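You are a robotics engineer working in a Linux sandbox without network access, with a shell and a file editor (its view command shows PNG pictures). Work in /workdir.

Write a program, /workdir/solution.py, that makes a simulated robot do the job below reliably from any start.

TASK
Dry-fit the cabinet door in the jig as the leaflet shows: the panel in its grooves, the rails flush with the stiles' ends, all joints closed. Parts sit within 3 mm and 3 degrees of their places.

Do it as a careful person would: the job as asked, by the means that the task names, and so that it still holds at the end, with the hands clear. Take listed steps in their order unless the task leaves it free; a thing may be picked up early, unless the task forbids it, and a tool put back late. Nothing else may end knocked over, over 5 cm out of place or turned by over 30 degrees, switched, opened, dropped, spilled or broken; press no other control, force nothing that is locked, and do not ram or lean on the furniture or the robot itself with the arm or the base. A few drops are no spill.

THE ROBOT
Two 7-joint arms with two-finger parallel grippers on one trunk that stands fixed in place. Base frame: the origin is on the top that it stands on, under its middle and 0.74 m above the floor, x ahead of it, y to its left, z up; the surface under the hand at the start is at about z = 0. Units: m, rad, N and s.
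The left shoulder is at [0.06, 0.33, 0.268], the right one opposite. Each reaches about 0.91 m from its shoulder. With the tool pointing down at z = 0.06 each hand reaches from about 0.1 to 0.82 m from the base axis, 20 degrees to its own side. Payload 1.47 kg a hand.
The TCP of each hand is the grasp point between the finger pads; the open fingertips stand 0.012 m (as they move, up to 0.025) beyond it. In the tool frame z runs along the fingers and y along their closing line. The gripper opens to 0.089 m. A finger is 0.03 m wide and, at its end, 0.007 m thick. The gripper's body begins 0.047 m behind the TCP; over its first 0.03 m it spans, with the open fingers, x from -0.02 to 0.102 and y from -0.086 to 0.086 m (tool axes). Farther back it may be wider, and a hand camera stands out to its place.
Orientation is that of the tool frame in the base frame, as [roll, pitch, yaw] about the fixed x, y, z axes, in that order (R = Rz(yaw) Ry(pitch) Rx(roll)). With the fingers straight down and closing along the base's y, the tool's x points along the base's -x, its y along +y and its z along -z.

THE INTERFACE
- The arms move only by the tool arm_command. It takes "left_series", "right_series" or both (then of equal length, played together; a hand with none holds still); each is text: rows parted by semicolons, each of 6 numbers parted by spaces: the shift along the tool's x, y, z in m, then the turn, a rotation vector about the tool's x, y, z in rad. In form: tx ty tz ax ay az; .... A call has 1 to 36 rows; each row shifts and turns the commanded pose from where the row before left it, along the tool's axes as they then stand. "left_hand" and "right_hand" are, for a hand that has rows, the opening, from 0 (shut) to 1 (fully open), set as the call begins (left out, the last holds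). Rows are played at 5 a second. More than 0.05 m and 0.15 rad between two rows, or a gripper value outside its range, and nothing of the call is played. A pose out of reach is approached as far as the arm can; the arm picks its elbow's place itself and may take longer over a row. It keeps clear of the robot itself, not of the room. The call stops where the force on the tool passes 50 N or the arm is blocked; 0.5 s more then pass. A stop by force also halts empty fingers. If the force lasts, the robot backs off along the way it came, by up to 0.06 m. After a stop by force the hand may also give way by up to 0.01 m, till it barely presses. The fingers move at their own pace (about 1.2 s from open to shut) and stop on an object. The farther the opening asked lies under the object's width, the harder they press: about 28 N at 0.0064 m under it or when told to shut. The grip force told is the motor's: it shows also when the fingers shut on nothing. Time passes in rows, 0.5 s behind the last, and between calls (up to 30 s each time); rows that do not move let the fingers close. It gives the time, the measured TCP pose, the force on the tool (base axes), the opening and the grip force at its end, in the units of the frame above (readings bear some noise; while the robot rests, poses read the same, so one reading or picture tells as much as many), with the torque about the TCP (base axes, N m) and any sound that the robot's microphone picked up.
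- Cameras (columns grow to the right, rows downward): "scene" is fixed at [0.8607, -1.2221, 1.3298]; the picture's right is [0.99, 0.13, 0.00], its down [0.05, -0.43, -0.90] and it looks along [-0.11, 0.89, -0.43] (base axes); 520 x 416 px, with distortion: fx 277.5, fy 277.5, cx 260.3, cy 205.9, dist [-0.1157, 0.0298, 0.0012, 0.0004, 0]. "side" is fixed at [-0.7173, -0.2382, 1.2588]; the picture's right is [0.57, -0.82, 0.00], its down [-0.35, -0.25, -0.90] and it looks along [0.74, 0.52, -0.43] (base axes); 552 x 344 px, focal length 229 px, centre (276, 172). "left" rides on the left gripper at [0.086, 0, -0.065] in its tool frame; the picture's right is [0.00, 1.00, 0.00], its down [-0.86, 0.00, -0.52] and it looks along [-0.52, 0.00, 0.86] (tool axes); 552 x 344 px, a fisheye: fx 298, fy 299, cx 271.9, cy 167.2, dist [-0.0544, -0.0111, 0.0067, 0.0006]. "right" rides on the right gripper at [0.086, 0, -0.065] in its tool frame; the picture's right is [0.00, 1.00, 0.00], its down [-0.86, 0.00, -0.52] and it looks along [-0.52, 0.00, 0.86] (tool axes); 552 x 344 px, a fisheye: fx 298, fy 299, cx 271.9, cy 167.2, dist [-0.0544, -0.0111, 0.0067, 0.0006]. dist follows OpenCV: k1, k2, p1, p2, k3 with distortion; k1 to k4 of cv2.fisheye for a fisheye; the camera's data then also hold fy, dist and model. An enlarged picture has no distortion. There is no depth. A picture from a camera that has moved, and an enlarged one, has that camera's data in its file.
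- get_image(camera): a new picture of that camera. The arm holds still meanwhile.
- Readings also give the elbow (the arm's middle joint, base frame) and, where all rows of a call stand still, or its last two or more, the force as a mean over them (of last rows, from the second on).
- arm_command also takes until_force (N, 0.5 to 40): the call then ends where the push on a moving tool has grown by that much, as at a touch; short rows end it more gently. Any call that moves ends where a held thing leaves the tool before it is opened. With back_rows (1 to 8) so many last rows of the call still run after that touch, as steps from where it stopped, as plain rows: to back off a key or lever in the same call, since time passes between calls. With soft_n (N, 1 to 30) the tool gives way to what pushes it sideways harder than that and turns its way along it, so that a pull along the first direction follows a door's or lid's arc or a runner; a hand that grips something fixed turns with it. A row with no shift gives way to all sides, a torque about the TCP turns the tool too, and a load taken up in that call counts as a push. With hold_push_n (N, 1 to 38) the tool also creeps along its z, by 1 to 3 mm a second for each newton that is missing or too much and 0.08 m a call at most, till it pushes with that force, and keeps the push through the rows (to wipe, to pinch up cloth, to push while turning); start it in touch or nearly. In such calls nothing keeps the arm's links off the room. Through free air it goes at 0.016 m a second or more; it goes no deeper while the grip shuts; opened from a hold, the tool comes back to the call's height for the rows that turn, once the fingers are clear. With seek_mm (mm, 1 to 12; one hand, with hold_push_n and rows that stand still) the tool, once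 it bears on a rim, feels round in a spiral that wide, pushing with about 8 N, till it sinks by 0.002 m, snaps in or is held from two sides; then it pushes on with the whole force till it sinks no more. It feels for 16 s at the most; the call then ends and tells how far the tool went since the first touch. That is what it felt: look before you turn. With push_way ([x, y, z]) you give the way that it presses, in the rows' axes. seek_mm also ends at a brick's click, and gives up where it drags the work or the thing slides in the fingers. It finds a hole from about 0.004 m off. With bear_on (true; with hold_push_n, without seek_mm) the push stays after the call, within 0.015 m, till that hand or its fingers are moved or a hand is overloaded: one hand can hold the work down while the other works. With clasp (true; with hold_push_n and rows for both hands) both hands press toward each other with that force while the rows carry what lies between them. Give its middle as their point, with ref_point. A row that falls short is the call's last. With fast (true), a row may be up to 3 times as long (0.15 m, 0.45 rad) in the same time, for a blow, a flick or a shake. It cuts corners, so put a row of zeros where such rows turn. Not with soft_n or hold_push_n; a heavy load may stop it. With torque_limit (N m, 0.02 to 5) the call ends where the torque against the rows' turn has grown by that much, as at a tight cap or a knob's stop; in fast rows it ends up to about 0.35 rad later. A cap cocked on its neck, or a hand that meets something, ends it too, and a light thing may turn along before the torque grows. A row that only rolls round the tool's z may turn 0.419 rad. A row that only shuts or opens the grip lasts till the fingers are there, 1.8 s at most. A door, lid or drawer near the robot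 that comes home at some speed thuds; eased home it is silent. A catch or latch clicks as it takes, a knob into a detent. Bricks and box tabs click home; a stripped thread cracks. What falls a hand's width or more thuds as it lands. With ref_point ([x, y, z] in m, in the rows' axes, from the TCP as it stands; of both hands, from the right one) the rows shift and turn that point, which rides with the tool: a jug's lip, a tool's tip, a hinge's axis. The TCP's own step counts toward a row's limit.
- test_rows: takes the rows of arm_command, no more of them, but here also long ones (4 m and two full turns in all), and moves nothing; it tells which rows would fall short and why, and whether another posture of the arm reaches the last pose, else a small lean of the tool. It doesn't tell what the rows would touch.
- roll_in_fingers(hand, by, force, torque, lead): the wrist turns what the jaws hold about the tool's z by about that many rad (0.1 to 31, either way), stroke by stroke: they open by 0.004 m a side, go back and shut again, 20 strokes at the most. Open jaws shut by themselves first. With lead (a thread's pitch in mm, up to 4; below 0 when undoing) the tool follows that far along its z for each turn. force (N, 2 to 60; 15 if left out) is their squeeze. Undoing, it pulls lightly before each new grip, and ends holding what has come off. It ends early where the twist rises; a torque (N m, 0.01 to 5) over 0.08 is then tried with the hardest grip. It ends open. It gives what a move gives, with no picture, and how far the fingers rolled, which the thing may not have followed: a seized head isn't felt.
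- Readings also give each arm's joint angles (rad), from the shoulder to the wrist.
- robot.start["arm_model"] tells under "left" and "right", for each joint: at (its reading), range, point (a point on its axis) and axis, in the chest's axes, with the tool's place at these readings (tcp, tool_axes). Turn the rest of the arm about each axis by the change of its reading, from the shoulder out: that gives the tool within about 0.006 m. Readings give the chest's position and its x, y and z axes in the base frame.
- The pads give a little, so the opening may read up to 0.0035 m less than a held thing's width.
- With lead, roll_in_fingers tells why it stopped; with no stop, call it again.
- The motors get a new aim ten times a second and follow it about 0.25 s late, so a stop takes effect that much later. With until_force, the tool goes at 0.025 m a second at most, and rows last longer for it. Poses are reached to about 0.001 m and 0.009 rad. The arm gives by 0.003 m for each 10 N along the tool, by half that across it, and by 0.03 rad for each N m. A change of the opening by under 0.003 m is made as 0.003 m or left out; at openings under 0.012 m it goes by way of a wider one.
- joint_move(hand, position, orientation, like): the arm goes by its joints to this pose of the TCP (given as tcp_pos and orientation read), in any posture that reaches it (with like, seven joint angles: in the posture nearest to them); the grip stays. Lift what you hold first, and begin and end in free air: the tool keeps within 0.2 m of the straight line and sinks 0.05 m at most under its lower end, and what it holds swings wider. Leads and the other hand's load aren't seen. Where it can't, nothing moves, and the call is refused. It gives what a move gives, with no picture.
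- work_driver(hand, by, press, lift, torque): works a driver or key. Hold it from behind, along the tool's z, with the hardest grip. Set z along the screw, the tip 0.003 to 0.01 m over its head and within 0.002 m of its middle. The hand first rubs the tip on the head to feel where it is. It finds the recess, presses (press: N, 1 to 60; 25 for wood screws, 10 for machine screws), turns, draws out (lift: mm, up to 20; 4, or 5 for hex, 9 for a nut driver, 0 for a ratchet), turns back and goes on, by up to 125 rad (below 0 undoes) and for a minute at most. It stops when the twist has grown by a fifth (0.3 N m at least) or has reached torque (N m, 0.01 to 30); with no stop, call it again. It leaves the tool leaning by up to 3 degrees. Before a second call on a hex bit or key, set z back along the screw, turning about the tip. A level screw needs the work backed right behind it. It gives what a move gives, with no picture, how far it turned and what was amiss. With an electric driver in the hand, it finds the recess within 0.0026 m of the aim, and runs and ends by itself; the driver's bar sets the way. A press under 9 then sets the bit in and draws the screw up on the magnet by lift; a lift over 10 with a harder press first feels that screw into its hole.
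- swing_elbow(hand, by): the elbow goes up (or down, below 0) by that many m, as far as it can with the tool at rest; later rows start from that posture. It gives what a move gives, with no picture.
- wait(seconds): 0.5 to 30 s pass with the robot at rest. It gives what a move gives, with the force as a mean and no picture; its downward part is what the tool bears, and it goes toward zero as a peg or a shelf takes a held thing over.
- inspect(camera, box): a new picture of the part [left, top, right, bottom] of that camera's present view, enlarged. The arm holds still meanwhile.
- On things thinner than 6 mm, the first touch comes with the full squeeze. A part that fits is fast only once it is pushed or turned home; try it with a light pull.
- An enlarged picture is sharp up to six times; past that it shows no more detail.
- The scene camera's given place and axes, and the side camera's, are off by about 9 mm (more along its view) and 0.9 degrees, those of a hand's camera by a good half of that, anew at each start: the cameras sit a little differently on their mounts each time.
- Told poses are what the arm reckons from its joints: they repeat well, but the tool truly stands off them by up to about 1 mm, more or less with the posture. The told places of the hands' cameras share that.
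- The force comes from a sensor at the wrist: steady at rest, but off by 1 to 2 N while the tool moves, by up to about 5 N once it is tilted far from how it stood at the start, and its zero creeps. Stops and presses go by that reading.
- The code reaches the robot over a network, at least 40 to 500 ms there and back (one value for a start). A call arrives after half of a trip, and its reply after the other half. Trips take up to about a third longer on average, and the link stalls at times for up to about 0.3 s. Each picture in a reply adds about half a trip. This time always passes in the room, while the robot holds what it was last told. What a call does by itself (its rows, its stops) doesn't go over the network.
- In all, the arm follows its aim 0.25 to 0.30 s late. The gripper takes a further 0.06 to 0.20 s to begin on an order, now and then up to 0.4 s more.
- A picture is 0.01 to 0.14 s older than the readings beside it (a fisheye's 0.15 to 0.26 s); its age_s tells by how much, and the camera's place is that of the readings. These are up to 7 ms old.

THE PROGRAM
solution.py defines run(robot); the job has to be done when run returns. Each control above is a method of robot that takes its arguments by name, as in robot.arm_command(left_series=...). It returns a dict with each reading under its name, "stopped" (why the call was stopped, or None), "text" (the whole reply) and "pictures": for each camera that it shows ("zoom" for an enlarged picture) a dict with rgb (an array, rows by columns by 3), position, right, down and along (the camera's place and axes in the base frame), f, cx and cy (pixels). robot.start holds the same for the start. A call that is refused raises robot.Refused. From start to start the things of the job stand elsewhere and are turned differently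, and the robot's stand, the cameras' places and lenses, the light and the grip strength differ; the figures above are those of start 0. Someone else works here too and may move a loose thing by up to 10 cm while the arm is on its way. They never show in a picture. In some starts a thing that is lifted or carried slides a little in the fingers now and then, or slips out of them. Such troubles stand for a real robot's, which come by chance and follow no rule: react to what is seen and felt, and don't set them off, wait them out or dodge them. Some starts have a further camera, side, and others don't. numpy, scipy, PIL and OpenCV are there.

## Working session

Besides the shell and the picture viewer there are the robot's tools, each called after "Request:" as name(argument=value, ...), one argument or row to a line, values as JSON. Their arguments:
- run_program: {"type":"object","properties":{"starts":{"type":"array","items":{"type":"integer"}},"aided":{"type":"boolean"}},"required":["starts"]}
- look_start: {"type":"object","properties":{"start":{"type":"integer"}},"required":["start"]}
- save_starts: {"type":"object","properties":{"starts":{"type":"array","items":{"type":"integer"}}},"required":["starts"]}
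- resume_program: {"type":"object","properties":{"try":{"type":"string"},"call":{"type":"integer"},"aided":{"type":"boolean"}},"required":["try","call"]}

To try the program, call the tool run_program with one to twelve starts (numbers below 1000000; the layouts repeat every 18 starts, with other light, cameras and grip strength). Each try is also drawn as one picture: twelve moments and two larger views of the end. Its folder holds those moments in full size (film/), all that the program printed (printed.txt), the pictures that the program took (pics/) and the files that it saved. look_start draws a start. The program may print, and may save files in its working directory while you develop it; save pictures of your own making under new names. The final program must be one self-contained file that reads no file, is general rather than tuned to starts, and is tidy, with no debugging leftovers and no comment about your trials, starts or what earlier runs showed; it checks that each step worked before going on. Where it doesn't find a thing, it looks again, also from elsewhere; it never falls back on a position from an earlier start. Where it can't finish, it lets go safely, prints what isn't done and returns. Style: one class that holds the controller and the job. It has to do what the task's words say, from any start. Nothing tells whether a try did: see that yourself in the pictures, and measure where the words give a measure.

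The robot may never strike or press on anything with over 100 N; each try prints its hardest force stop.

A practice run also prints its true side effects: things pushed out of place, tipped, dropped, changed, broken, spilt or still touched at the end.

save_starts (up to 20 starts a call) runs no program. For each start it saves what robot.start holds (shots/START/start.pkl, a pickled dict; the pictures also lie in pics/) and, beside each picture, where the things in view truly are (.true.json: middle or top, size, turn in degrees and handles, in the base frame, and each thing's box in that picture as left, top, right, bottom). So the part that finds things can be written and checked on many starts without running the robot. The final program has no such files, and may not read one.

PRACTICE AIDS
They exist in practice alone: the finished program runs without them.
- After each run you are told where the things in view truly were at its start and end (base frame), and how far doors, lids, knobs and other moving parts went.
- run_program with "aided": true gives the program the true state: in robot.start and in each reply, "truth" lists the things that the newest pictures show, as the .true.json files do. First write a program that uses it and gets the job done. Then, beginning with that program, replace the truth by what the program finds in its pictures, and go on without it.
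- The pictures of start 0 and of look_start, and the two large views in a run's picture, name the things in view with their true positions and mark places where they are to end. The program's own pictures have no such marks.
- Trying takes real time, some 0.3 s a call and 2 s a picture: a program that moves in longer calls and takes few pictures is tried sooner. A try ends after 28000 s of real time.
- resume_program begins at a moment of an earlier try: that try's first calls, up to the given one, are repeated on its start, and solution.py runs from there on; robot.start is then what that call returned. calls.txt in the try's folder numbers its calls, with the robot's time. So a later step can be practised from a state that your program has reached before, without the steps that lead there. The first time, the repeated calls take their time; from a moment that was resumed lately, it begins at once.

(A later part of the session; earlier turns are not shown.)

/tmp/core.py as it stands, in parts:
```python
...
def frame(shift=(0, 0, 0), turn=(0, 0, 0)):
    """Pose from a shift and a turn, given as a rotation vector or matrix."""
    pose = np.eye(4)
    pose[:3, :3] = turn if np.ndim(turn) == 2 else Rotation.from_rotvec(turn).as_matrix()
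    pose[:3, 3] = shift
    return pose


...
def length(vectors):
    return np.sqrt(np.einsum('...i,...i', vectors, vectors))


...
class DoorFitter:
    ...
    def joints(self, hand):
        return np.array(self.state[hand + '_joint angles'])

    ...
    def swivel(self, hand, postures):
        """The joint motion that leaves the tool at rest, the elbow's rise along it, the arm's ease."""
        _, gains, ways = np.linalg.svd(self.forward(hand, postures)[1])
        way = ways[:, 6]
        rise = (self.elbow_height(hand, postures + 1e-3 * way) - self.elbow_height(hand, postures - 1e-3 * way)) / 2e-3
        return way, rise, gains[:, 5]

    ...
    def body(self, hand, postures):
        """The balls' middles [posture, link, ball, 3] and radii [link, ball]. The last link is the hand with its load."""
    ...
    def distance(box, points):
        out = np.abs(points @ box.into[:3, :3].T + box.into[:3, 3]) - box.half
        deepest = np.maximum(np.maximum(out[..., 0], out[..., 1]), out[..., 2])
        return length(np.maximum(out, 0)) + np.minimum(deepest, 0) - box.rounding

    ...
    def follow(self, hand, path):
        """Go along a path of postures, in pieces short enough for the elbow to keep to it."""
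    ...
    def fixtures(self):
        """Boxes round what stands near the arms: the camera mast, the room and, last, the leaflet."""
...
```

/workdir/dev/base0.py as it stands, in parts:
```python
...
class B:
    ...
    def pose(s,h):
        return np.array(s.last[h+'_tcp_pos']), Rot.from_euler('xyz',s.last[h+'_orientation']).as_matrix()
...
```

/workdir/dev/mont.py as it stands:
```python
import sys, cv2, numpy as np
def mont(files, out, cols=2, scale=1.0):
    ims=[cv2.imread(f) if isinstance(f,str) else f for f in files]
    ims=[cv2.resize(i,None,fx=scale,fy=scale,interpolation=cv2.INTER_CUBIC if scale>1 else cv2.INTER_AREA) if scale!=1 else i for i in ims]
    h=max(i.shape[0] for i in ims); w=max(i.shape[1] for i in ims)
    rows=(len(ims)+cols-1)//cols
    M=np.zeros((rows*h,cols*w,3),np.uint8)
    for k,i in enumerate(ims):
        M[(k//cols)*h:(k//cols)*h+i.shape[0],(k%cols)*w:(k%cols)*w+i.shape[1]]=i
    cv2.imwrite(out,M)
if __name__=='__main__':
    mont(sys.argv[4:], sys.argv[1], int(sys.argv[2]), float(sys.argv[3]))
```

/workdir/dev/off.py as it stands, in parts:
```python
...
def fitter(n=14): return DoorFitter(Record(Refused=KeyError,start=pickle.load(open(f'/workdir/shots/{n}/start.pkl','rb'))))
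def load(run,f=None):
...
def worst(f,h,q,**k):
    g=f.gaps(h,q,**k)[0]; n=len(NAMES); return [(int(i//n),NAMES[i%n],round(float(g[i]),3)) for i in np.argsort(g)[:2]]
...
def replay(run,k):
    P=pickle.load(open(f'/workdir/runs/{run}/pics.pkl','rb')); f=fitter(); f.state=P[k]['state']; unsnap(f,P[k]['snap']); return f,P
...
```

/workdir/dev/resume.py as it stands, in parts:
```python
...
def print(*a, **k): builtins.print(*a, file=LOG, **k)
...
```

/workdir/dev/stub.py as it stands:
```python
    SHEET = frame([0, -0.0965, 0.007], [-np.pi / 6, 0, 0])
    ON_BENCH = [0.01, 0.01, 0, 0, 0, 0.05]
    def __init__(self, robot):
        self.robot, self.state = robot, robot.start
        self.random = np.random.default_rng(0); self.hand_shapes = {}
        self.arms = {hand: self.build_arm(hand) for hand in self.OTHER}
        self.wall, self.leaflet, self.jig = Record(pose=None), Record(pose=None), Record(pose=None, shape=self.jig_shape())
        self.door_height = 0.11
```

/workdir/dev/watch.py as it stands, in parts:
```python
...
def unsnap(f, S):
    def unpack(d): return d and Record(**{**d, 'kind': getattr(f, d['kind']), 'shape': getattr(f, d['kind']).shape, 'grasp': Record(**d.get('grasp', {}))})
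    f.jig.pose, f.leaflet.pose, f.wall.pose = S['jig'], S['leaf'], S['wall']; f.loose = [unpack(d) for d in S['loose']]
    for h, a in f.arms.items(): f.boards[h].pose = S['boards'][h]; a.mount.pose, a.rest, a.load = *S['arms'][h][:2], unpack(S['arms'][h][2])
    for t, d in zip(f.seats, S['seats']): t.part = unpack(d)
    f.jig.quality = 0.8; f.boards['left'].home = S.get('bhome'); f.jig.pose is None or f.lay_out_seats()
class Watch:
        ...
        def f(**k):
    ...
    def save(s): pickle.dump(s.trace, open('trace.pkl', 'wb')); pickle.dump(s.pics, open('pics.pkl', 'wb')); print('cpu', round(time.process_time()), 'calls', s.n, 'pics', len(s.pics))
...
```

```bash
cd /workdir && cat > dev/t_way.py <<'E'
from off import *
from builtins import print
import core; core.print=lambda *a,**k:0
np.set_printoptions(precision=2,suppress=True,linewidth=220)
run,a,b=sys.argv[1],int(sys.argv[2]),int(sys.argv[3])
T=pickle.load(open(f'/workdir/runs/{run}/trace.pkl','rb')); f,P=replay(run,int(sys.argv[4]))
print([(i,c['call']) for i,c in enumerate(P[:20])])
for n,name,s,st in T:
    if a<=n<=b:
        f.state=s; q=f.joints('left')
        print(n,name[:3],round(s['time_s']),q,np.array(s['left_tcp_pos']),worst(f,'left',q),round(f.swivel('left',q[None])[2][0],3),(s['stopped'] or '')[:40],st[-3] if name[0]=='a' else '')
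E
dev/py dev/t_way.py 052_start360 56 135 11; cat dev/fake.py
```

```text
[(0, 4), (1, 7), (2, 10), (3, 14), (4, 19), (5, 26), (6, 29), (7, 32), (8, 35), (9, 60), (10, 64), (11, 125), (12, 135), (13, 139), (14, 182), (15, 185), (16, 189), (17, 229), (18, 232), (19, 252)]
56 arm 137 [-0.7  -0.92  0.44  2.52  0.35  1.49  2.69] [0.31 0.34 0.28] [(2, 'rod', 0.019), (1, 'rod', 0.032)] 0.15  travel
57 arm 142 [-0.7  -0.92  0.44  2.52  0.35  1.49  2.69] [0.31 0.34 0.28] [(2, 'rod', 0.019), (1, 'rod', 0.032)] 0.15  travel
58 arm 147 [-0.7  -0.92  0.44  2.52  0.35  1.49  2.69] [0.31 0.34 0.28] [(2, 'rod', 0.019), (1, 'rod', 0.032)] 0.15  travel
59 wai 148 [-0.7  -0.92  0.44  2.52  0.35  1.49  2.69] [0.31 0.34 0.28] [(2, 'rod', 0.019), (1, 'rod', 0.032)] 0.15  
61 arm 154 [-0.7  -0.92  0.44  2.52  0.35  1.49  2.69] [0.31 0.34 0.28] [(2, 'rod', 0.019), (1, 'rod', 0.032)] 0.15  travel
62 arm 155 [-0.7  -0.92  0.44  2.52  0.35  1.49  2.69] [0.31 0.34 0.28] [(2, 'rod', 0.019), (1, 'rod', 0.032)] 0.15  travel
63 wai 156 [-0.7  -0.92  0.44  2.52  0.35  1.49  2.69] [0.31 0.34 0.28] [(2, 'rod', 0.019), (1, 'rod', 0.032)] 0.15  
65 arm 162 [-0.7  -0.92  0.44  2.52  0.35  1.49  2.69] [0.31 0.34 0.28] [(2, 'rod', 0.019), (1, 'rod', 0.032)] 0.15  travel
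66 arm 166 [-0.7  -0.92  0.44  2.52  0.35  1.49  2.69] [0.31 0.34 0.28] [(2, 'rod', 0.019), (1, 'rod', 0.032)] 0.15  travel
67 arm 167 [-0.7  -0.93  0.42  2.48  0.31  1.48  2.64] [0.32 0.35 0.3 ] [(2, 'rod', 0.023), (1, 'rod', 0.036)] 0.151  free_left_arm
68 arm 169 [-0.62 -0.96  0.41  2.18  0.21  1.43  2.41] [0.36 0.32 0.45] [(2, 'rod', 0.049), (2, 'door', 0.06)] 0.139  free_left_arm
69 swi 170 [-0.62 -0.96  0.41  2.18  0.21  1.43  2.41] [0.36 0.32 0.45] [(2, 'rod', 0.049), (2, 'door', 0.06)] 0.139  
70 arm 171 [-0.6  -0.97  0.42  2.08  0.04  1.41  2.22] [0.35 0.33 0.51] [(2, 'rod', 0.057), (2, 'door', 0.06)] 0.132  free_left_arm
71 swi 172 [-0.65 -0.99  0.44  2.08  0.08  1.42  2.19] [0.35 0.33 0.51] [(2, 'rod', 0.052), (2, 'door', 0.06)] 0.132  
72 arm 174 [-0.64 -1.    0.43  2.   -0.12  1.44  1.97] [0.33 0.35 0.56] [(2, 'rod', 0.059), (2, 'door', 0.06)] 0.128  free_left_arm
73 swi 175 [-0.68 -1.03  0.44  2.01 -0.08  1.44  1.94] [0.33 0.35 0.56] [(2, 'rod', 0.055), (2, 'door', 0.06)] 0.128  
74 arm 176 [-0.65 -1.03  0.45  1.92 -0.26  1.48  1.69] [0.3  0.36 0.61] [(2, 'rod', 0.06), (2, 'head', 0.06)] 0.124  free_left_arm
75 swi 177 [-0.72 -1.06  0.45  1.93 -0.2   1.46  1.64] [0.3  0.36 0.61] [(2, 'rod', 0.055), (2, 'door', 0.06)] 0.124  
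76 arm 178 [-0.7  -1.05  0.46  1.88 -0.31  1.49  1.48] [0.28 0.36 0.64] [(2, 'rod', 0.06), (2, 'head', 0.06)] 0.122  free_left_arm
77 swi 179 [-0.75 -1.07  0.46  1.88 -0.27  1.48  1.44] [0.28 0.36 0.64] [(2, 'rod', 0.054), (2, 'door', 0.06)] 0.122  
78 arm 180 [-0.74 -1.06  0.45  1.82 -0.36  1.52  1.29] [0.26 0.36 0.66] [(2, 'rod', 0.06), (2, 'head', 0.06)] 0.119  free_left_arm
79 swi 181 [-0.8  -1.08  0.45  1.83 -0.3   1.51  1.25] [0.26 0.36 0.66] [(2, 'rod', 0.053), (2, 'mast', 0.057)] 0.119  
80 arm 183 [-0.83 -1.07  0.43  1.78 -0.37  1.53  1.19] [0.24 0.38 0.68] [(1, 'rod', 0.052), (2, 'rod', 0.054)] 0.117  free_left_arm
81 swi 184 [-0.88 -1.1   0.42  1.78 -0.33  1.52  1.16] [0.24 0.38 0.68] [(2, 'rod', 0.047), (2, 'mast', 0.05)] 0.117  
82 arm 185 [-0.92 -1.11  0.42  1.75 -0.37  1.54  1.16] [0.22 0.38 0.69] [(2, 'rod', 0.043), (2, 'mast', 0.044)] 0.115  free_left_arm
83 swi 186 [-0.98 -1.13  0.41  1.75 -0.32  1.52  1.12] [0.22 0.38 0.69] [(2, 'rod', 0.037), (2, 'mast', 0.041)] 0.115  
84 arm 187 [-1.   -1.14  0.42  1.74 -0.34  1.53  1.13] [0.22 0.37 0.7 ] [(2, 'rod', 0.035), (2, 'mast', 0.038)] 0.114  free_left_arm
85 swi 188 [-1.   -1.14  0.42  1.74 -0.34  1.53  1.13] [0.22 0.37 0.7 ] [(2, 'rod', 0.035), (2, 'mast', 0.038)] 0.115  
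86 arm 189 [-1.05 -1.17  0.46  1.74 -0.37  1.53  1.16] [0.21 0.36 0.71] [(2, 'rod', 0.031), (2, 'mast', 0.034)] 0.114  free_left_arm
87 swi 190 [-1.11 -1.2   0.44  1.74 -0.31  1.51  1.11] [0.22 0.36 0.71] [(2, 'rod', 0.029), (2, 'mast', 0.033)] 0.114  
88 arm 191 [-1.14 -1.21  0.46  1.73 -0.34  1.52  1.12] [0.21 0.35 0.71] [(2, 'rod', 0.027), (2, 'mast', 0.033)] 0.114  free_left_arm
89 swi 192 [-1.13 -1.21  0.46  1.73 -0.34  1.52  1.11] [0.21 0.35 0.71] [(2, 'rod', 0.027), (2, 'mast', 0.032)] 0.114  
90 arm 194 [-1.19 -1.23  0.52  1.71 -0.37  1.53  1.13] [0.22 0.34 0.71] [(2, 'rod', 0.025), (2, 'mast', 0.034)] 0.112  free_left_arm
91 swi 194 [-1.19 -1.23  0.52  1.71 -0.37  1.53  1.13] [0.22 0.34 0.71] [(2, 'rod', 0.025), (2, 'mast', 0.034)] 0.112  
92 arm 196 [-1.27 -1.25  0.58  1.68 -0.41  1.54  1.15] [0.24 0.32 0.72] [(2, 'rod', 0.026), (2, 'mast', 0.038)] 0.111  free_left_arm
93 swi 197 [-1.32 -1.28  0.56  1.68 -0.35  1.52  1.11] [0.24 0.32 0.72] [(2, 'rod', 0.031), (2, 'mast', 0.034)] 0.111  
94 arm 198 [-1.39 -1.29  0.62  1.67 -0.39  1.51  1.12] [0.26 0.31 0.72] [(2, 'rod', 0.033), (2, 'mast', 0.042)] 0.109  free_left_arm
95 swi 199 [-1.43 -1.32  0.59  1.67 -0.34  1.5   1.08] [0.26 0.31 0.72] [(2, 'mast', 0.04), (2, 'rod', 0.041)] 0.109  
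96 arm 200 [-1.5  -1.3   0.67  1.64 -0.36  1.49  1.05] [0.29 0.32 0.71] [(2, 'rod', 0.043), (2, 'mast', 0.057)] 0.107  free_left_arm
97 swi 201 [-1.54 -1.33  0.64  1.65 -0.31  1.47  1.01] [0.29 0.32 0.71] [(2, 'rod', 0.054), (2, 'mast', 0.058)] 0.107  
98 arm 203 [-1.61 -1.24  0.75  1.62 -0.35  1.41  0.9 ] [0.34 0.35 0.71] [(2, 'rod', 0.045), (2, 'door', 0.06)] 0.104  free_left_arm
99 swi 204 [-1.64 -1.27  0.72  1.63 -0.3   1.4   0.87] [0.34 0.35 0.71] [(2, 'rod', 0.055), (2, 'door', 0.06)] 0.104  
100 arm 206 [-1.71 -1.08  0.83  1.59 -0.34  1.31  0.69] [0.39 0.44 0.7 ] [(2, 'rod', 0.043), (2, 'door', 0.06)] 0.099  free_left_arm
101 swi 207 [-1.75 -1.12  0.8   1.6  -0.26  1.29  0.64] [0.39 0.44 0.7 ] [(2, 'rod', 0.053), (0, 'leaflet', 0.057)] 0.099  
102 arm 210 [-1.79 -0.5   0.88  1.5  -0.16  1.13  0.35] [0.42 0.65 0.65] [(1, 'rod', 0.041), (2, 'rod', 0.06)] 0.073  free_left_arm
103 arm 212 [-1.75 -0.28  0.94  1.48 -0.04  1.11  0.24] [0.47 0.68 0.59] [(1, 'rod', 0.021), (2, 'rod', 0.06)] 0.06  free_left_arm
104 arm 214 [-1.68 -0.18  0.97  1.49  0.02  1.11  0.22] [0.51 0.66 0.55] [(1, 'rod', 0.012), (2, 'rod', 0.06)] 0.055  free_left_arm
105 arm 215 [-1.65 -0.11  1.03  1.47  0.01  1.12  0.21] [0.53 0.64 0.53] [(1, 'rod', 0.007), (2, 'rod', 0.06)] 0.049  free_left_arm
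106 arm 216 [-1.62 -0.07  1.04  1.47  0.02  1.12  0.21] [0.55 0.63 0.52] [(1, 'rod', 0.006), (2, 'rod', 0.06)] 0.048  free_left_arm
107 arm 219 [-1.74 -0.29  0.92  1.49 -0.03  1.1   0.24] [0.47 0.68 0.59] [(1, 'rod', 0.021), (2, 'rod', 0.06)] 0.062  free_left_arm
108 arm 221 [-1.69 -0.19  0.98  1.49 -0.    1.11  0.23] [0.51 0.66 0.55] [(1, 'rod', 0.012), (2, 'rod', 0.06)] 0.054  free_left_arm
109 arm 222 [-1.64 -0.11  1.02  1.48  0.02  1.12  0.21] [0.53 0.64 0.53] [(1, 'rod', 0.007), (2, 'rod', 0.06)] 0.05  free_left_arm
110 arm 223 [-1.62 -0.08  1.03  1.48  0.04  1.11  0.2 ] [0.55 0.62 0.52] [(1, 'rod', 0.006), (2, 'rod', 0.06)] 0.049  free_left_arm
111 arm 226 [-1.74 -0.28  0.94  1.48 -0.06  1.12  0.26] [0.47 0.68 0.59] [(1, 'rod', 0.02), (2, 'rod', 0.06)] 0.059  free_left_arm
112 arm 228 [-1.67 -0.18  0.98  1.49  0.    1.11  0.22] [0.51 0.65 0.55] [(1, 'rod', 0.01), (2, 'rod', 0.06)] 0.054  free_left_arm
113 arm 229 [-1.62 -0.1   1.01  1.48  0.02  1.13  0.21] [0.54 0.63 0.53] [(1, 'rod', 0.007), (2, 'rod', 0.06)] 0.05  free_left_arm
114 arm 232 [-1.74 -0.31  0.91  1.49 -0.07  1.11  0.27] [0.46 0.68 0.6 ] [(1, 'rod', 0.022), (2, 'rod', 0.06)] 0.063  free_left_arm
115 arm 233 [-1.72 -0.22  0.99  1.48 -0.01  1.12  0.24] [0.5  0.66 0.56] [(1, 'rod', 0.015), (2, 'rod', 0.06)] 0.054  free_left_arm
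116 arm 234 [-1.68 -0.15  1.02  1.48  0.02  1.12  0.21] [0.52 0.64 0.54] [(1, 'rod', 0.01), (2, 'rod', 0.06)] 0.051  free_left_arm
117 arm 236 [-1.64 -0.09  1.05  1.49  0.04  1.11  0.2 ] [0.55 0.62 0.52] [(1, 'rod', 0.007), (2, 'rod', 0.06)] 0.048  free_left_arm
118 arm 239 [-1.75 -0.28  0.95  1.48 -0.04  1.12  0.25] [0.47 0.68 0.58] [(1, 'rod', 0.021), (2, 'rod', 0.06)] 0.059  free_left_arm
119 arm 240 [-1.69 -0.18  1.    1.48 -0.    1.12  0.22] [0.51 0.65 0.55] [(1, 'rod', 0.011), (2, 'rod', 0.06)] 0.052  free_left_arm
120 arm 241 [-1.64 -0.1   1.04  1.48  0.02  1.11  0.21] [0.54 0.63 0.53] [(1, 'rod', 0.007), (2, 'rod', 0.06)] 0.048  free_left_arm
121 arm 245 [-1.75 -0.32  0.91  1.5  -0.05  1.1   0.26] [0.46 0.68 0.6 ] [(1, 'rod', 0.023), (2, 'rod', 0.06)] 0.064  free_left_arm
122 arm 250 [-1.75 -0.32  0.91  1.5  -0.05  1.1   0.26] [0.46 0.68 0.6 ] [(1, 'rod', 0.023), (2, 'rod', 0.06)] 0.064  travel
123 arm 253 [-1.75 -0.32  0.91  1.5  -0.05  1.1   0.26] [0.46 0.68 0.6 ] [(1, 'rod', 0.023), (2, 'rod', 0.06)] 0.064  travel
124 wai 254 [-1.75 -0.32  0.91  1.5  -0.05  1.1   0.26] [0.46 0.68 0.6 ] [(1, 'rod', 0.023), (2, 'rod', 0.06)] 0.064  
126 arm 258 [-1.74 -0.32  0.91  1.5  -0.05  1.1   0.26] [0.46 0.68 0.6 ] [(1, 'rod', 0.023), (2, 'rod', 0.06)] 0.064  travel
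127 swi 259 [-1.74 -0.32  0.91  1.5  -0.05  1.1   0.26] [0.46 0.68 0.6 ] [(1, 'rod', 0.023), (2, 'rod', 0.06)] 0.064  
128 arm 261 [-1.74 -0.32  0.91  1.5  -0.05  1.1   0.26] [0.46 0.68 0.6 ] [(1, 'rod', 0.023), (2, 'rod', 0.06)] 0.064  travel
129 swi 262 [-1.74 -0.32  0.91  1.5  -0.05  1.1   0.26] [0.46 0.68 0.6 ] [(1, 'rod', 0.023), (2, 'rod', 0.06)] 0.064  
130 arm 265 [-1.74 -0.32  0.91  1.5  -0.05  1.1   0.26] [0.46 0.68 0.6 ] [(1, 'rod', 0.023), (2, 'rod', 0.06)] 0.064  travel
131 swi 266 [-1.74 -0.32  0.91  1.5  -0.05  1.1   0.26] [0.46 0.68 0.6 ] [(1, 'rod', 0.023), (2, 'rod', 0.06)] 0.064  
132 arm 268 [-1.74 -0.32  0.91  1.5  -0.05  1.1   0.26] [0.46 0.68 0.6 ] [(1, 'rod', 0.023), (2, 'rod', 0.06)] 0.064  travel
133 swi 269 [-1.74 -0.32  0.91  1.5  -0.05  1.1   0.26] [0.46 0.68 0.6 ] [(1, 'rod', 0.023), (2, 'rod', 0.06)] 0.064  
134 wai 270 [-1.74 -0.32  0.91  1.5  -0.05  1.1   0.26] [0.46 0.68 0.6 ] [(1, 'rod', 0.023), (2, 'rod', 0.06)] 0.064  
import numpy as np, pickle, time, sys
from scipy.spatial.transform import Rotation
class Fake:
    def __init__(s,n,S,drift=0.03):
        s.start=pickle.load(open(f'/workdir/shots/{n}/start.pkl','rb')); s.st=dict(s.start); s.S=S; s.rng=np.random.default_rng(n); s.drift=drift; s.trace=[]; s.calls=0; s.swings=0
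    def put(s,h,q):
        T=s.f.forward(h,q)[0][0]; s.st=dict(s.st); s.st.update({h+'_joint angles':q,h+'_tcp_pos':T[:3,3],h+'_orientation':Rotation.from_matrix(T[:3,:3]).as_euler('xyz'),'stopped':None}); s.trace.append(q); return s.st
    def arm_command(s,**k):
        h='left' if 'left_series' in k else 'right'; q=np.array(s.st[h+'_joint angles']); T=s.f.tool(h); s.calls+=1; b=s.rng.normal(0,s.drift,7)
        for r in k[h+'_series'].split(';'):
            r=np.array(r.split(),float); T=T@s.S.frame(r[:3],r[3:]); q1=s.f.reach(h,q[None],T,4)[0]; q=s.f.reach(h,q1+b*np.linalg.norm(q1-q),T,3)[0][0]; s.put(h,q)
        return s.st
    def swing_elbow(s,hand,by):
        q=np.array(s.st[hand+'_joint angles']); T=s.f.forward(hand,q)[0][0]; z=s.f.elbow_height(hand,q)[0]+by; s.swings+=1
        for i in range(100):
            w,r,_=s.f.swivel(hand,q[None])
            if (z-s.f.elbow_height(hand,q)[0])*by<=0 or abs(r[0])<.003: break
            q=s.f.reach(hand,q+w*np.sign(r*by)*.05,T,3)[0][0]; s.put(hand,q)
        return s.st
    def wait(s,seconds): return s.st
    def inspect(s,camera,box): s.boxes=getattr(s,'boxes',[])+[(box,s.st[camera+'_joint angles'])]; return {'text':'','pictures':{'zoom':{}}}
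    Refused=Exception
```

```bash
cd /workdir
for d in runs/045_* runs/049_* runs/050_*; do n=${d##*start}; echo $n $((n%18)) $(grep -m1 -o 'calibrate right.*' $d/log.txt | cut -c17-) $(grep -m1 -o 'left arm 0.*' $d/log.txt | cut -c10-); done | sort -k2 -n; grep -h '^cpu' runs/052_*/log.txt runs/050_*/log.txt | head -5
cat > dev/t_rod.py <<'E'
from off import *
from builtins import print
import core; core.print=lambda *a,**k:0
np.set_printoptions(precision=2,suppress=True,linewidth=220)
for run in sys.argv[1:]:
    T=pickle.load(open(f'/workdir/runs/{run}/trace.pkl','rb')); f=fitter(); E=pickle.load(open(f'/workdir/runs/{run}/end.pkl','rb')); unsnap(f,E['snap'])
    f.wall.pose=frame([0,f.wall.pose[1,3],0]); f.arms['left'].load=None
    Q=np.array([s['left_joint angles'] for n,_,s,_ in T]); m,r=f.body('left',Q); g=(f.distance(f.fixtures()[2],m)-r).min(2)
    ok=np.array(['free_left_arm' not in st for *_,st in T])&(Q[:,1]>0)&(np.r_[0,length(np.diff(Q,axis=0))]>.003)
    k=np.argsort(np.where(ok,g.min(1),1))[:3]
    print(run[-3:],int(run.split('start')[1])%18,Q[0,:3],[(T[i][0],int(g[i].argmin()),round(1000*g[i].min()),Q[i,:3].round(2).tolist(),T[i][3][-4]) for i in k[:2]])
E
dev/py dev/t_rod.py 052_start363 $(cd runs; ls -d 050_* 045_*) | cut -c1-200
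```

```text
342 0 0.8 [0.4662 0.0209 1.344 ] [1.7 -6.4 -1.1|-9 -2 14] 0.63 [ 0.0021 0.5255 -0.0077]
343 1 0.82 [ 0.53 0.1266 -0.0348] [-4.3 -3.3 -0.5|3 -3 -6] 0.76 [ 0.001 0.6206 -0.0034]
344 2 0.81 [ 0.5021 0.0163 -0.3021] [-1.0 0.7 17.3|3 5 1] 0.71 [-0.0007 0.5207 -0.0012]
345 3 0.81 [ 0.524 0.0083 -0.5851] [-3.1 1.0 -2.7|-3 9 -9] 0.56 [-0.0032 0.5155 0.003 ]
346 4 0.82 [0.5021 0.0381 1.5503] [0.9 3.0 2.5|-2 -1 4] 0.72 [-0.001 0.5211 -0.0032]
347 5 0.81 [0.4498 0.0192 0.4466] [-3.2 -1.6 2.7|-4 2 -10] 0.62 [-0.0036 0.5182 0.0031]
312 6 0.8 [0.4467 0.0349 2.4813] 0.69 [ 0.0014 0.5222 -0.0027]
348 6 0.81 [ 0.4461 0.0358 -0.665 ] [-5.6 -1.1 5.4|3 -7 5] 0.64 [ 0.0031 0.527 -0.0105]
313 7 0.76 [ 0.4776 -0.0633 3.0175] 0.65 [-0.0027 0.5167 0.0024]
349 7 0.79 [ 0.477 -0.0629 -0.1308] [4.2 1.2 4.3|6 5 7] 0.76 [-0.0001 0.5201 -0.0015]
314 8 0.62 [0.5018 0.0087 2.2224] 0.5 [-0.0026 0.5142 0.0033]
332 8 0.78 [ 0.4999 0.0097 -0.9336] [1.9 -2.3 0.9|-2 13 3] 0.62 [-0.0017 0.5176 0.0018]
350 8 0.78 [ 0.4987 0.0097 -0.9444] [-1.2 2.3 -8.2|3 -11 5] 0.66 [ 0.0005 0.5237 -0.0056]
315 9 0.82 [0.4798 0.1215 2.9928] 0.71 [ 0.0014 0.5225 -0.0035]
333 9 0.8 [ 0.4784 0.1215 -0.1375] [-0.6 -0.2 5.1|-9 -4 4] 0.63 [-0.0011 0.519 0.0011]
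351 9 0.83 [ 0.4768 0.1221 -0.1436] [-3.7 -4.2 7.4|-8 2 9] 0.68 [-0.0026 0.5221 -0.0009]
316 10 0.77 [0.5519 0.0291 2.0172] 0.63 [-0.0006 0.5183 -0.0007]
334 10 0.85 [ 0.5509 0.0292 -1.1361] [5.0 1.8 3.8|-2 -12 6] 0.65 [ 0.0032 0.5265 -0.0106]
317 11 0.84 [0.5494 0.0668 2.0319] 0.71 [ 0.0005 0.5218 -0.0014]
335 11 0.81 [ 0.5483 0.066 -1.1068] [0.7 -5.2 -3.9|-1 -2 -5] 0.67 [-0.0017 0.5192 0.001 ]
318 12 0.8 [ 0.5258 -0.0166 3.0667] 0.7 [ 0.003 0.5264 -0.0088]
336 12 0.78 [ 0.5255 -0.017 -0.0593] [-0.4 1.3 -3.8|-3 11 -16] 0.61 [-0.0055 0.5168 0.0063]
319 13 0.81 [ 0.5156 -0.0661 3.0937] 0.68 [ 0.0014 0.5199 -0.0037]
337 13 0.82 [ 0.5149 -0.0634 -0.0286] [-5.4 2.0 -1.0|1 -1 -9] 0.57 [-0.009 0.5128 0.0122]
320 14 0.77 [0.4556 0.0293 2.04 ] 0.61 [-0.0009 0.5178 -0.0002]
338 14 0.84 [ 0.4551 0.0298 -1.1076] [-6.7 -1.6 1.5|1 -1 -6] 0.74 [ 0.0008 0.5221 -0.0047]
321 15 0.73 [0.5241 0.0552 0.9962] 0.55 [-0.0009 0.5239 -0.0046]
339 15 0.81 [0.5259 0.0551 0.9926] [0.7 -1.6 3.6|2 -2 5] 0.65 [ 0.0032 0.525 -0.0089]
322 16 0.79 [0.4554 0.0622 1.6083] 0.71 [-0.0006 0.5215 -0.0018]
340 16 0.77 [ 0.4537 0.0617 -1.5268] [-1.7 0.4 -7.6|9 -1 -1] 0.64 [-0.003 0.5185 0.0002]
323 17 0.83 [ 0.4748 -0.0073 0.1923] 0.68 [-0.0015 0.5192 -0.0013]
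341 17 0.83 [ 0.4758 -0.0064 0.1855] [1.2 3.3 -0.1|6 -3 2] 0.66 [ 0.0023 0.5236 -0.0066]
cpu 161 calls 845 pics 100
cpu 142 calls 689 pics 96
cpu 139 calls 770 pics 112
cpu 584 calls 2154 pics 283
cpu 160 calls 958 pics 119
363 3 [-1.8  -0.3   0.51] [(604, 0, 23, [0.52, 0.2, 0.01], 'set_in'), (624, 0, 26, [0.63, 0.31, -0.03], 'set_in')]
312 6 [ 0.5  -0.95 -1.45] [(493, 1, 14, [2.48, 0.88, -2.43], 'aim'), (506, 2, 17, [2.04, 1.21, -2.43], 'aim')]
313 7 [ 0.39 -0.87  0.15] [(343, 0, 21, [0.83, 0.28, -0.05], 'aim'), (342, 0, 21, [0.84, 0.28, -0.05], 'set_in')]
314 8 [ 0.21 -0.7   0.12] [(1422, 1, 15, [1.6, 0.84, -1.53], 'clear_hands'), (1819, 2, 19, [1.62, 1.07, -2.11], 'aim')]
315 9 [ 0.46 -0.87 -1.4 ] [(494, 1, 15, [2.37, 0.98, -2.18], 'aim'), (495, 1, 16, [2.37, 0.99, -2.19], 'find_missing_parts')]
316 10 [-1.84 -0.34  0.61] [(217, 0, 24, [0.65, 0.3, -0.02], 'fill'), (215, 0, 26, [0.62, 0.31, -0.03], 'aim')]
317 11 [ 0.44 -0.95  0.1 ] [(438, 1, 19, [0.52, 0.07, 0.02], 'fill'), (437, 1, 20, [0.52, 0.07, 0.01], 'fill')]
318 12 [ 0.36 -0.8   0.19] [(390, 0, 21, [0.72, 0.24, -0.03], 'fill'), (391, 0, 21, [0.72, 0.24, -0.03], 'fill')]
319 13 [ 0.44 -0.88  0.1 ] [(1045, 2, 17, [2.05, 1.21, -2.49], 'park'), (1049, 2, 19, [1.91, 1.29, -2.42], 'park')]
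320 14 [-1.84 -0.3   0.53] [(337, 0, 20, [1.0, 0.25, -0.38], 'set_in'), (566, 0, 22, [0.7, 0.26, 0.07], 'aim')]
321 15 [-0.71 -0.95  0.45] [(711, 0, 20, [0.68, 0.18, 0.18], 'fetch'), (350, 0, 21, [0.58, 0.17, 0.05], 'set_in')]
322 16 [-0.76 -0.96  0.4 ] [(1483, 0, 20, [0.88, 0.25, -0.56], 'fill'), (1482, 0, 20, [0.88, 0.25, -0.56], 'aim')]
323 17 [ 0.29 -0.89 -0.02] [(174, 0, 23, [0.72, 0.29, 0.0], 'aim'), (175, 0, 23, [0.73, 0.29, 0.0], 'persist')]
340 16 [-0.68 -0.81  0.39] [(1164, 1, 8, [-1.57, 0.03, 1.42], 'aim'), (1160, 1, 13, [-1.4, 0.13, 1.94], 'aim')]
341 17 [ 0.43 -0.9   0.12] [(176, 0, 22, [0.71, 0.28, 0.01], 'aim'), (177, 0, 23, [0.71, 0.28, 0.01], 'persist')]
342 0 [-0.75 -0.93  0.34] [(1772, 0, 20, [0.82, 0.25, -0.12], 'aim'), (2009, 0, 21, [0.77, 0.25, -0.0], 'lower')]
343 1 [ 0.61 -1.1  -0.04] [(337, 0, 20, [0.74, 0.2, -0.21], 'aim'), (379, 0, 21, [0.74, 0.22, -0.16], 'aim')]
344 2 [ 0.49 -1.   -1.42] [(657, 0, 23, [0.56, 0.21, -0.04], 'fill'), (621, 0, 25, [1.14, 0.48, -1.64], 'take')]
345 3 [-0.65 -0.92  0.28] [(569, 0, 20, [0.68, 0.16, -0.08], 'fill'), (555, 0, 20, [0.93, 0.28, -0.16], 'fetch')]
346 4 [ 0.54 -0.95 -1.36] [(521, 0, 20, [0.67, 0.16, -0.18], 'set_in'), (522, 0, 23, [0.83, 0.35, -0.11], 'set_in')]
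347 5 [ 0.3  -0.99 -0.08] [(420, 0, 19, [1.01, 0.21, -1.33], 'lift'), (550, 0, 20, [0.94, 0.26, -0.48], 'set_in')]
348 6 [ 0.45 -1.13  0.03] [(186, 0, 23, [0.8, 0.33, -0.37], 'aim'), (724, 0, 23, [0.75, 0.31, -0.14], 'aim')]
349 7 [ 0.35 -0.81  0.16] [(519, 0, 22, [0.72, 0.27, -0.0], 'set_in'), (367, 0, 23, [0.66, 0.25, -0.56], 'fill')]
350 8 [ 0.35 -0.74 -0.  ] [(397, 0, 21, [0.63, 0.17, -0.05], 'set_in'), (273, 0, 22, [0.54, 0.16, 0.03], 'set_in')]
351 9 [ 0.51 -0.99 -1.31] [(1172, 2, 17, [2.02, 1.23, -2.45], 'aim'), (515, 2, 17, [1.95, 1.26, -2.39], 'aim')]
```

```bash
cd /workdir && dev/py dev/t_way.py 052_start363 35 62 9 | cut -c1-170; sed -n 34,80p runs/051_start363/calls.txt | awk '{printf "%s %s %s | ", $1,$2,substr($4,1,3)}'; echo; sed -n 34,70p runs/052_start363/calls.txt | awk '{printf "%s %s %s | ", $1,$2,substr($4,1,3)}'; ls runs/051_start363/film; sed -n 1,199p src/40_fit.py | grep -n "def " 
```

```text
[(0, 3), (1, 6), (2, 9), (3, 12), (4, 16), (5, 24), (6, 27), (7, 30), (8, 34), (9, 74), (10, 82), (11, 85), (12, 101), (13, 105), (14, 123), (15, 126), (16, 146), (17, 15
35 arm 77 [-1.79 -0.3   0.51  1.92  0.14  1.49  1.82] [0.21 0.7  0.36] [(3, 'stud', 0.014), (1, 'rod', 0.027)] 0.115  travel
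36 arm 80 [-1.79 -0.3   0.5   1.92  0.14  1.49  1.82] [0.21 0.7  0.36] [(3, 'stud', 0.014), (1, 'rod', 0.027)] 0.115  travel
37 arm 96 [-1.76 -0.57  0.72  1.81 -0.18  1.55  1.86] [0.25 0.65 0.49] [(1, 'rod', 0.044), (2, 'rod', 0.06)] 0.101  free_left_arm
38 swi 96 [-1.76 -0.57  0.72  1.81 -0.18  1.55  1.86] [0.25 0.65 0.49] [(1, 'rod', 0.044), (2, 'rod', 0.06)] 0.101  
39 arm 98 [-1.73 -0.52  0.79  1.75 -0.23  1.69  1.75] [0.26 0.62 0.48] [(1, 'rod', 0.041), (2, 'rod', 0.06)] 0.096  free_left_arm
40 swi 99 [-1.74 -0.52  0.79  1.76 -0.23  1.69  1.75] [0.26 0.62 0.48] [(1, 'rod', 0.041), (2, 'rod', 0.06)] 0.096  
41 arm 100 [-1.73 -0.51  0.81  1.74 -0.23  1.73  1.74] [0.26 0.61 0.48] [(1, 'rod', 0.04), (2, 'rod', 0.06)] 0.093  free_left_arm
42 swi 101 [-1.73 -0.51  0.81  1.74 -0.23  1.73  1.74] [0.26 0.61 0.48] [(1, 'rod', 0.04), (2, 'rod', 0.06)] 0.093  
43 arm 102 [-1.72 -0.5   0.83  1.74 -0.21  1.77  1.68] [0.27 0.6  0.47] [(1, 'rod', 0.039), (2, 'rod', 0.06)] 0.093  free_left_arm
44 swi 103 [-1.73 -0.5   0.83  1.74 -0.21  1.77  1.68] [0.27 0.6  0.47] [(1, 'rod', 0.039), (2, 'rod', 0.06)] 0.093  
45 arm 104 [-1.71 -0.39  0.84  1.68 -0.14  1.83  1.61] [0.29 0.59 0.45] [(1, 'rod', 0.032), (2, 'rod', 0.06)] 0.087  free_left_arm
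46 swi 105 [-1.71 -0.4   0.84  1.68 -0.14  1.83  1.61] [0.29 0.59 0.45] [(1, 'rod', 0.032), (2, 'rod', 0.06)] 0.087  
47 arm 107 [-1.67 -0.36  0.89  1.67 -0.12  1.86  1.59] [0.31 0.57 0.44] [(1, 'rod', 0.026), (2, 'rod', 0.06)] 0.082  free_left_arm
48 swi 108 [-1.67 -0.36  0.89  1.67 -0.12  1.86  1.59] [0.31 0.57 0.44] [(1, 'rod', 0.026), (2, 'rod', 0.06)] 0.082  
49 arm 109 [-1.62 -0.25  0.93  1.66 -0.04  1.86  1.52] [0.35 0.55 0.41] [(1, 'rod', 0.018), (2, 'rod', 0.06)] 0.077  free_left_arm
50 arm 111 [-1.55 -0.07  0.99  1.66  0.02  1.86  1.46] [0.39 0.52 0.37] [(1, 'rod', 0.014), (2, 'stud', 0.056)] 0.071  free_left_arm
51 arm 116 [-1.04  0.45  1.56  1.76  0.4   1.79  1.06] [0.36 0.09 0.37] [(2, 'rod', 0.06), (2, 'head', 0.06)] 0.07  free_left_arm
52 swi 116 [-1.04  0.4   1.52  1.76  0.43  1.8   1.03] [0.36 0.09 0.37] [(2, 'rod', 0.06), (2, 'head', 0.06)] 0.065  
53 arm 119 [-0.8   0.57  1.56  1.81  0.63  1.93  0.98] [0.25 0.04 0.42] [(2, 'rod', 0.06), (2, 'head', 0.06)] 0.088  free_left_arm
54 swi 120 [-0.8   0.53  1.53  1.8   0.65  1.95  0.96] [0.25 0.04 0.42] [(2, 'rod', 0.06), (2, 'head', 0.06)] 0.085  
55 arm 122 [-0.58  0.7   1.48  1.83  0.92  1.95  1.03] [0.22 0.   0.48] [(2, 'rod', 0.06), (2, 'head', 0.06)] 0.106  free_left_arm
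56 swi 123 [-0.57  0.65  1.44  1.83  0.95  1.99  1.01] [0.22 0.   0.48] [(2, 'rod', 0.06), (2, 'head', 0.06)] 0.103  
57 arm 124 [-0.42  0.78  1.36  1.81  1.16  1.84  0.98] [ 0.25 -0.05  0.51] [(2, 'rod', 0.06), (2, 'head', 0.06)] 0.113  free_left_arm
58 swi 126 [-0.4   0.73  1.32  1.81  1.2   1.89  0.96] [ 0.25 -0.05  0.51] [(2, 'rod', 0.06), (2, 'head', 0.06)] 0.111  
59 arm 128 [-0.25  0.86  1.2   1.72  1.32  1.63  0.7 ] [ 0.33 -0.13  0.47] [(2, 'rod', 0.06), (2, 'head', 0.06)] 0.113  free_left_arm
60 swi 128 [-0.23  0.82  1.15  1.72  1.35  1.67  0.69] [ 0.33 -0.13  0.47] [(2, 'rod', 0.06), (2, 'head', 0.06)] 0.113  
61 arm 131 [-0.08  0.89  0.94  1.56  1.27  1.35  0.21] [ 0.43 -0.19  0.36] [(2, 'rod', 0.06), (2, 'head', 0.06)] 0.105  free_left_arm
62 swi 132 [-0.06  0.87  0.91  1.56  1.29  1.36  0.2 ] [ 0.43 -0.19  0.36] [(2, 'rod', 0.06), (2, 'head', 0.06)] 0.105  
34 75.7 ins | 35 82.6 arm | 36 87.4 arm | 37 111.3 arm | 38 114.8 arm | 39 115.7 swi | 40 117.2 arm | 41 118.7 arm | 42 119.9 arm | 43 121.4 arm | 44 126.7 arm | 45 129.9 arm | 46 130.9 swi | 47 133.0 arm | 48 134.0 swi | 49 136.1 arm | 50 137.1 swi | 51 138.9 arm | 52 139.9 swi | 53 141.9 arm | 54 142.9 swi | 55 147.7 arm | 56 148.7 swi | 57 153.1 arm | 58 158.0 arm | 59 166.4 arm | 60 168.7 arm | 61 171.6 arm | 62 172.7 swi | 63 176.0 arm | 64 177.0 swi | 65 178.0 swi | 66 179.1 wai | 67 179.3 ins | 68 183.8 arm | 69 184.9 swi | 70 189.0 arm | 71 190.0 swi | 72 195.2 arm | 73 196.3 wai | 74 196.4 ins | 75 199.4 arm | 76 200.6 wai | 77 200.7 ins | 78 209.3 arm | 79 211.6 arm | 80 212.6 swi | 
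34 70.4 ins | 35 76.8 arm | 36 80.5 arm | 37 95.5 arm | 38 96.5 swi | 39 97.9 arm | 40 98.9 swi | 41 99.9 arm | 42 100.8 swi | 43 102.0 arm | 44 103.0 swi | 45 104.4 arm | 46 105.4 swi | 47 106.8 arm | 48 107.8 swi | 49 109.1 arm | 50 110.9 arm | 51 115.5 arm | 52 116.5 swi | 53 118.6 arm | 54 119.7 swi | 55 121.7 arm | 56 122.7 swi | 57 124.5 arm | 58 125.5 swi | 59 127.5 arm | 60 128.5 swi | 61 130.8 arm | 62 131.8 swi | 63 136.6 arm | 64 139.3 arm | 65 144.1 arm | 66 152.3 arm | 67 154.8 arm | 68 157.7 arm | 69 158.8 swi | 70 162.1 arm | 00_0s.png
01_43s.png
02_127s.png
03_189s.png
04_266s.png
05_428s.png
06_600s.png
07_936s.png
08_1099s.png
09_1311s.png
10_1623s.png
11_1810s.png
3:    def make_view(self, hand, picture):
15:    def camera(view):
19:    def pixels(self, view, points):
23:    def visible(self, view, points, things):
35:    def match(self, view, thing, chosen, reach):
59:    def adjust(self, things, views, free, reaches, others=()):
97:    def tally(self, thing, views, others):
108:    def support(self, thing, views, others=()):
113:    def evidence(self, part, views, others):
128:    def edge_map(view, blur):
145:    def on_edges(self, view, points, ways, blur):
154:    def places(xs, ys, yaws):
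160:    def search(self, thing, views, places, leeway, others=()):
183:    def find_steel_plate(self, views):
```

```bash
cd /workdir && cat > solution.py <<'E'
def run(robot):
    s = robot.start
    print(s['time_s'], s['left_joint angles'], s['left_tcp_pos'], s.get('stopped'), [l for l in s['text'].split('\n') if 'lean' in l or 'stop' in l])
E
```

```text
(no output)
```

Request:
resume_program(
  try="051_start363",
  call=44,
)

```text
start 363: the program ran to its end; ended at 127 s after 0 calls; force stops 0; side effects: none; picture: runs/053_start363/film.png
truly, at the start (base frame, m): 
truly, at the end (base frame, m): 
126.7 [-0.955, 0.613, 1.274, 1.215, 0.065, 2.054, 1.874] [0.492, 0.2858, 0.4005] None []
```

```bash
cd /workdir; sed -n 59,112p src/40_fit.py; sed -n 160,182p src/40_fit.py
```

```text
    def adjust(self, things, views, free, reaches, others=()):
        """Shift poses till the things' edges lie on the pictures' edges, looking less far each round.

        free lists (record, leeway of its six degrees of freedom); a record is a thing, a view or a camera mount.
        """
        leeway = np.concatenate([spread for _, spread in free]) + 1e-9
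        total = np.zeros(len(leeway))
        for turn, reach in enumerate(reaches):
            if turn % 3 == 0:
                pairs = [(view, thing, self.visible(view, moved(thing.pose, thing.shape.points), [*things, *others]))
                         for view in views for thing in things]
            rows = []
            for view, thing, seen in pairs:
                if not seen.any():
                    continue
                normal, offset, weight = self.match(view, thing, seen, reach)
                into = inverse(self.camera(view)) @ thing.pose
                own = thing.shape.points[seen]
                local = moved(into, own)
                slope = np.c_[normal, -np.sum(normal * local[:, :2], 1) / local[:, 2]] * view.focal / local[:, 2:]
                by_thing = np.c_[slope @ into[:3, :3], np.cross(own, slope @ into[:3, :3])]
                by_camera = -np.c_[slope, np.cross(local, slope)]
                blocks = [by_thing if who is thing else by_camera * (who is view or who is view.arm.mount)
                          for who, _ in free]
                rows.append(np.column_stack([*blocks, offset, weight]))
            if not rows:
                return
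            rows = np.vstack(rows)
            slopes, offsets, step = rows[:, :-2], rows[:, -2], np.zeros(len(leeway))
            for width in (1, 0.5, 0.3, 0.25):
                weighted = slopes.T * rows[:, -1] ** 2 / (1 + ((offsets - slopes @ step) / (width * reach)) ** 2)
                weighted /= reach ** 2
                step = np.linalg.solve(weighted @ slopes + np.diag(leeway ** -2.0),
                                       weighted @ offsets - total / leeway ** 2)
            total += step
            for (who, _), change in zip(free, step.reshape(-1, 6)):
                who.pose = who.pose @ frame(change[:3], change[3:])

    def tally(self, thing, views, others):
        """For each direction of a thing's edges: how many points the pictures bear out, and how many are visible."""
        hits, counts = np.zeros((2, 3))
        for view in views:
            seen = self.visible(view, moved(thing.pose, thing.shape.points), [thing, *others])
            if seen.any():
                _, offset, strength = self.match(view, thing, seen, 3)
                hits += strength * np.exp(-0.5 * (offset / 1.2) ** 2) @ thing.shape.ways[seen] ** 2
                counts += np.sum(thing.shape.ways[seen] ** 2, 0)
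        return hits, counts

    def support(self, thing, views, others=()):
        """The share of a thing's visible edges that the pictures bear out; short edges count for more than their length."""
        hits, counts = self.tally(thing, views, others)
        return np.average(hits / (counts + 2), weights=np.sqrt(counts + 0.1))

    def search(self, thing, views, places, leeway, others=()):
        """Put a thing at the best of these places, or leave it near its own; returns how well the pictures bear it out."""
        usual, scores = Record(shape=thing.shape, pose=places.mean(0) if thing.pose is None else thing.pose), 0
        for view in views:
            seen = self.visible(view, moved(usual.pose, thing.shape.points), [*others] + [usual] * (thing.pose is not None))
            if thing.pose is None:
                seen &= ~self.hidden(Record(shape=thing.shape, pose=np.eye(4)), [0, 0, 9], thing.shape.points)
            sample = self.random.permutation(np.flatnonzero(seen))[:min(seen.sum() // 3, 50)]
            points, ways = thing.shape.points[sample], thing.shape.ways[sample]
            scores = scores + np.concatenate([
                self.on_edges(view, moved(some, points), ways @ some[:, :3, :3].transpose(0, 2, 1), 5).sum(1)
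                for some in np.array_split(places, len(places) // 2000 + 1)])
        starts, found = [] if thing.pose is None else [thing.pose], []
        apart = max(0.01, length(thing.shape.high - thing.shape.low) / 35)
        for _ in range(6):
            starts.append(places[scores.argmax()])
            scores[length(moved(places - starts[-1], thing.shape.corners[:8])).max(1) < apart] = 0
        for thing.pose in starts:
            self.adjust([thing], views, [(thing, leeway)], (8, 6, 4, 3, 2, 2), others)
            found.append((self.support(thing, views, others), thing.pose))
        quality, thing.pose = max(found, key=lambda entry: entry[0] + 0.03 * (entry is found[0]))
        return quality
```

```bash
cd /workdir; python3 - <<'E'
import json,glob,os,numpy as np
calls=[l.split() for l in open('runs/051_start363/calls.txt')]
ins=[c for c in calls if c[3]=='inspect']
J=sorted(p for p in glob.glob('runs/051_start363/pics/*.json') if '000_' not in p)
print(len(ins),len(J),J[:2])
for c,p in zip(ins,J):
    d=json.load(open(p))
    if d['position'][1]>-0.1 and int(c[0])>60: print(c[0],round(float(c[1])),np.round(d['position'],2).tolist(),end=' | ')
from PIL import Image
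ims=[Image.open(f'runs/051_start363/film/{n}.png') for n in ('03_189s','07_936s','08_1099s','09_1311s')]
w,h=ims[0].size; M=Image.new('RGB',(2*w,2*h))
for i,im in enumerate(ims): M.paste(im,(i%2*w,i//2*h))
M.save('/tmp/m.png')
E
```

```text
104 104 ['runs/051_start363/pics/003_zoom.json', 'runs/051_start363/pics/007_zoom.json']
67 179 [0.38, 0.01, 0.42] | 77 201 [0.69, 0.04, 0.39] | 90 226 [0.53, 0.24, 0.38] | 94 236 [0.52, 0.58, 0.43] | 113 268 [0.71, 0.37, 0.43] | 116 277 [0.5, 0.15, 0.43] | 136 306 [0.36, 0.33, 0.47] | 155 356 [0.51, -0.03, 0.43] | 169 394 [0.52, -0.07, 0.33] | 187 439 [0.59, -0.04, 0.26] | 188 439 [0.69, 0.29, 0.3] | 191 444 [0.59, -0.04, 0.22] | 192 444 [0.69, 0.29, 0.3] | 204 473 [0.6, -0.04, 0.23] | 205 473 [0.69, 0.29, 0.3] | 211 494 [0.63, 0.03, 0.34] | 214 503 [0.64, 0.19, 0.3] | 217 508 [0.63, 0.41, 0.34] | 220 521 [0.65, 0.14, 0.28] | 223 527 [0.65, 0.14, 0.2] | 240 574 [0.67, -0.09, 0.28] | 244 579 [0.67, -0.09, 0.25] | 248 582 [0.67, -0.09, 0.25] | 252 588 [0.67, -0.09, 0.22] | 262 603 [0.67, -0.09, 0.28] | 278 636 [0.36, 0.22, 0.31] | 288 655 [0.53, 0.41, 0.32] | 313 691 [0.36, 0.6, 0.31] | 328 735 [0.32, 0.51, 0.22] | 350 804 [0.39, 0.65, 0.43] | 353 809 [0.58, 0.44, 0.43] | 367 834 [0.37, 0.22, 0.43] | 384 879 [0.24, 0.43, 0.45] | 405 929 [0.36, 0.22, 0.3] | 424 962 [0.52, 0.41, 0.31] | 449 998 [0.36, 0.6, 0.3] | 463 1042 [0.32, 0.51, 0.22] | 483 1107 [0.39, 0.65, 0.43] | 486 1112 [0.58, 0.44, 0.43] | 500 1137 [0.37, 0.22, 0.43] | 529 1190 [0.27, 0.37, 0.44] | 545 1231 [0.34, 0.23, 0.3] | 557 1253 [0.51, 0.42, 0.31] | 576 1282 [0.34, 0.61, 0.3] | 596 1334 [0.37, 0.48, 0.24] | 599 1339 [0.37, 0.48, 0.15] | 623 1384 [0.58, 0.08, 0.35] | 626 1388 [0.58, 0.12, 0.31] | 649 1444 [0.38, 0.11, 0.33] | 650 1444 [0.69, 0.3, 0.3] | 653 1452 [0.38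, 0.11, 0.25] | 654 1452 [0.69, 0.3, 0.3] | 657 1455 [0.37, 0.11, 0.25] | 658 1455 [0.69, 0.3, 0.3] | 661 1460 [0.38, 0.11, 0.22] | 662 1460 [0.69, 0.3, 0.3] | 671 1475 [0.37, 0.11, 0.28] | 672 1475 [0.69, 0.3, 0.3] | 680 1500 [0.43, 0.25, 0.35] | 683 1509 [0.6, 0.43, 0.36] | 688 1530 [0.43, 0.62, 0.34] | 696 1552 [0.46, 0.52, 0.29] | 699 1557 [0.46, 0.52, 0.22] | 732 1629 [0.59, -0.04, 0.34] | 736 1635 [0.59, -0.04, 0.31] | 749 1663 [0.59, -0.04, 0.28] | 782 1746 [0.6, -0.04, 0.31] | 783 1746 [0.69, 0.3, 0.3] | 786 1751 [0.6, -0.04, 0.28] | 787 1751 [0.69, 0.3, 0.3] | 796 1766 [0.6, -0.04, 0.33] | 797 1766 [0.69, 0.3, 0.3] | 806 1794 [0.69, 0.29, 0.3] | 
```

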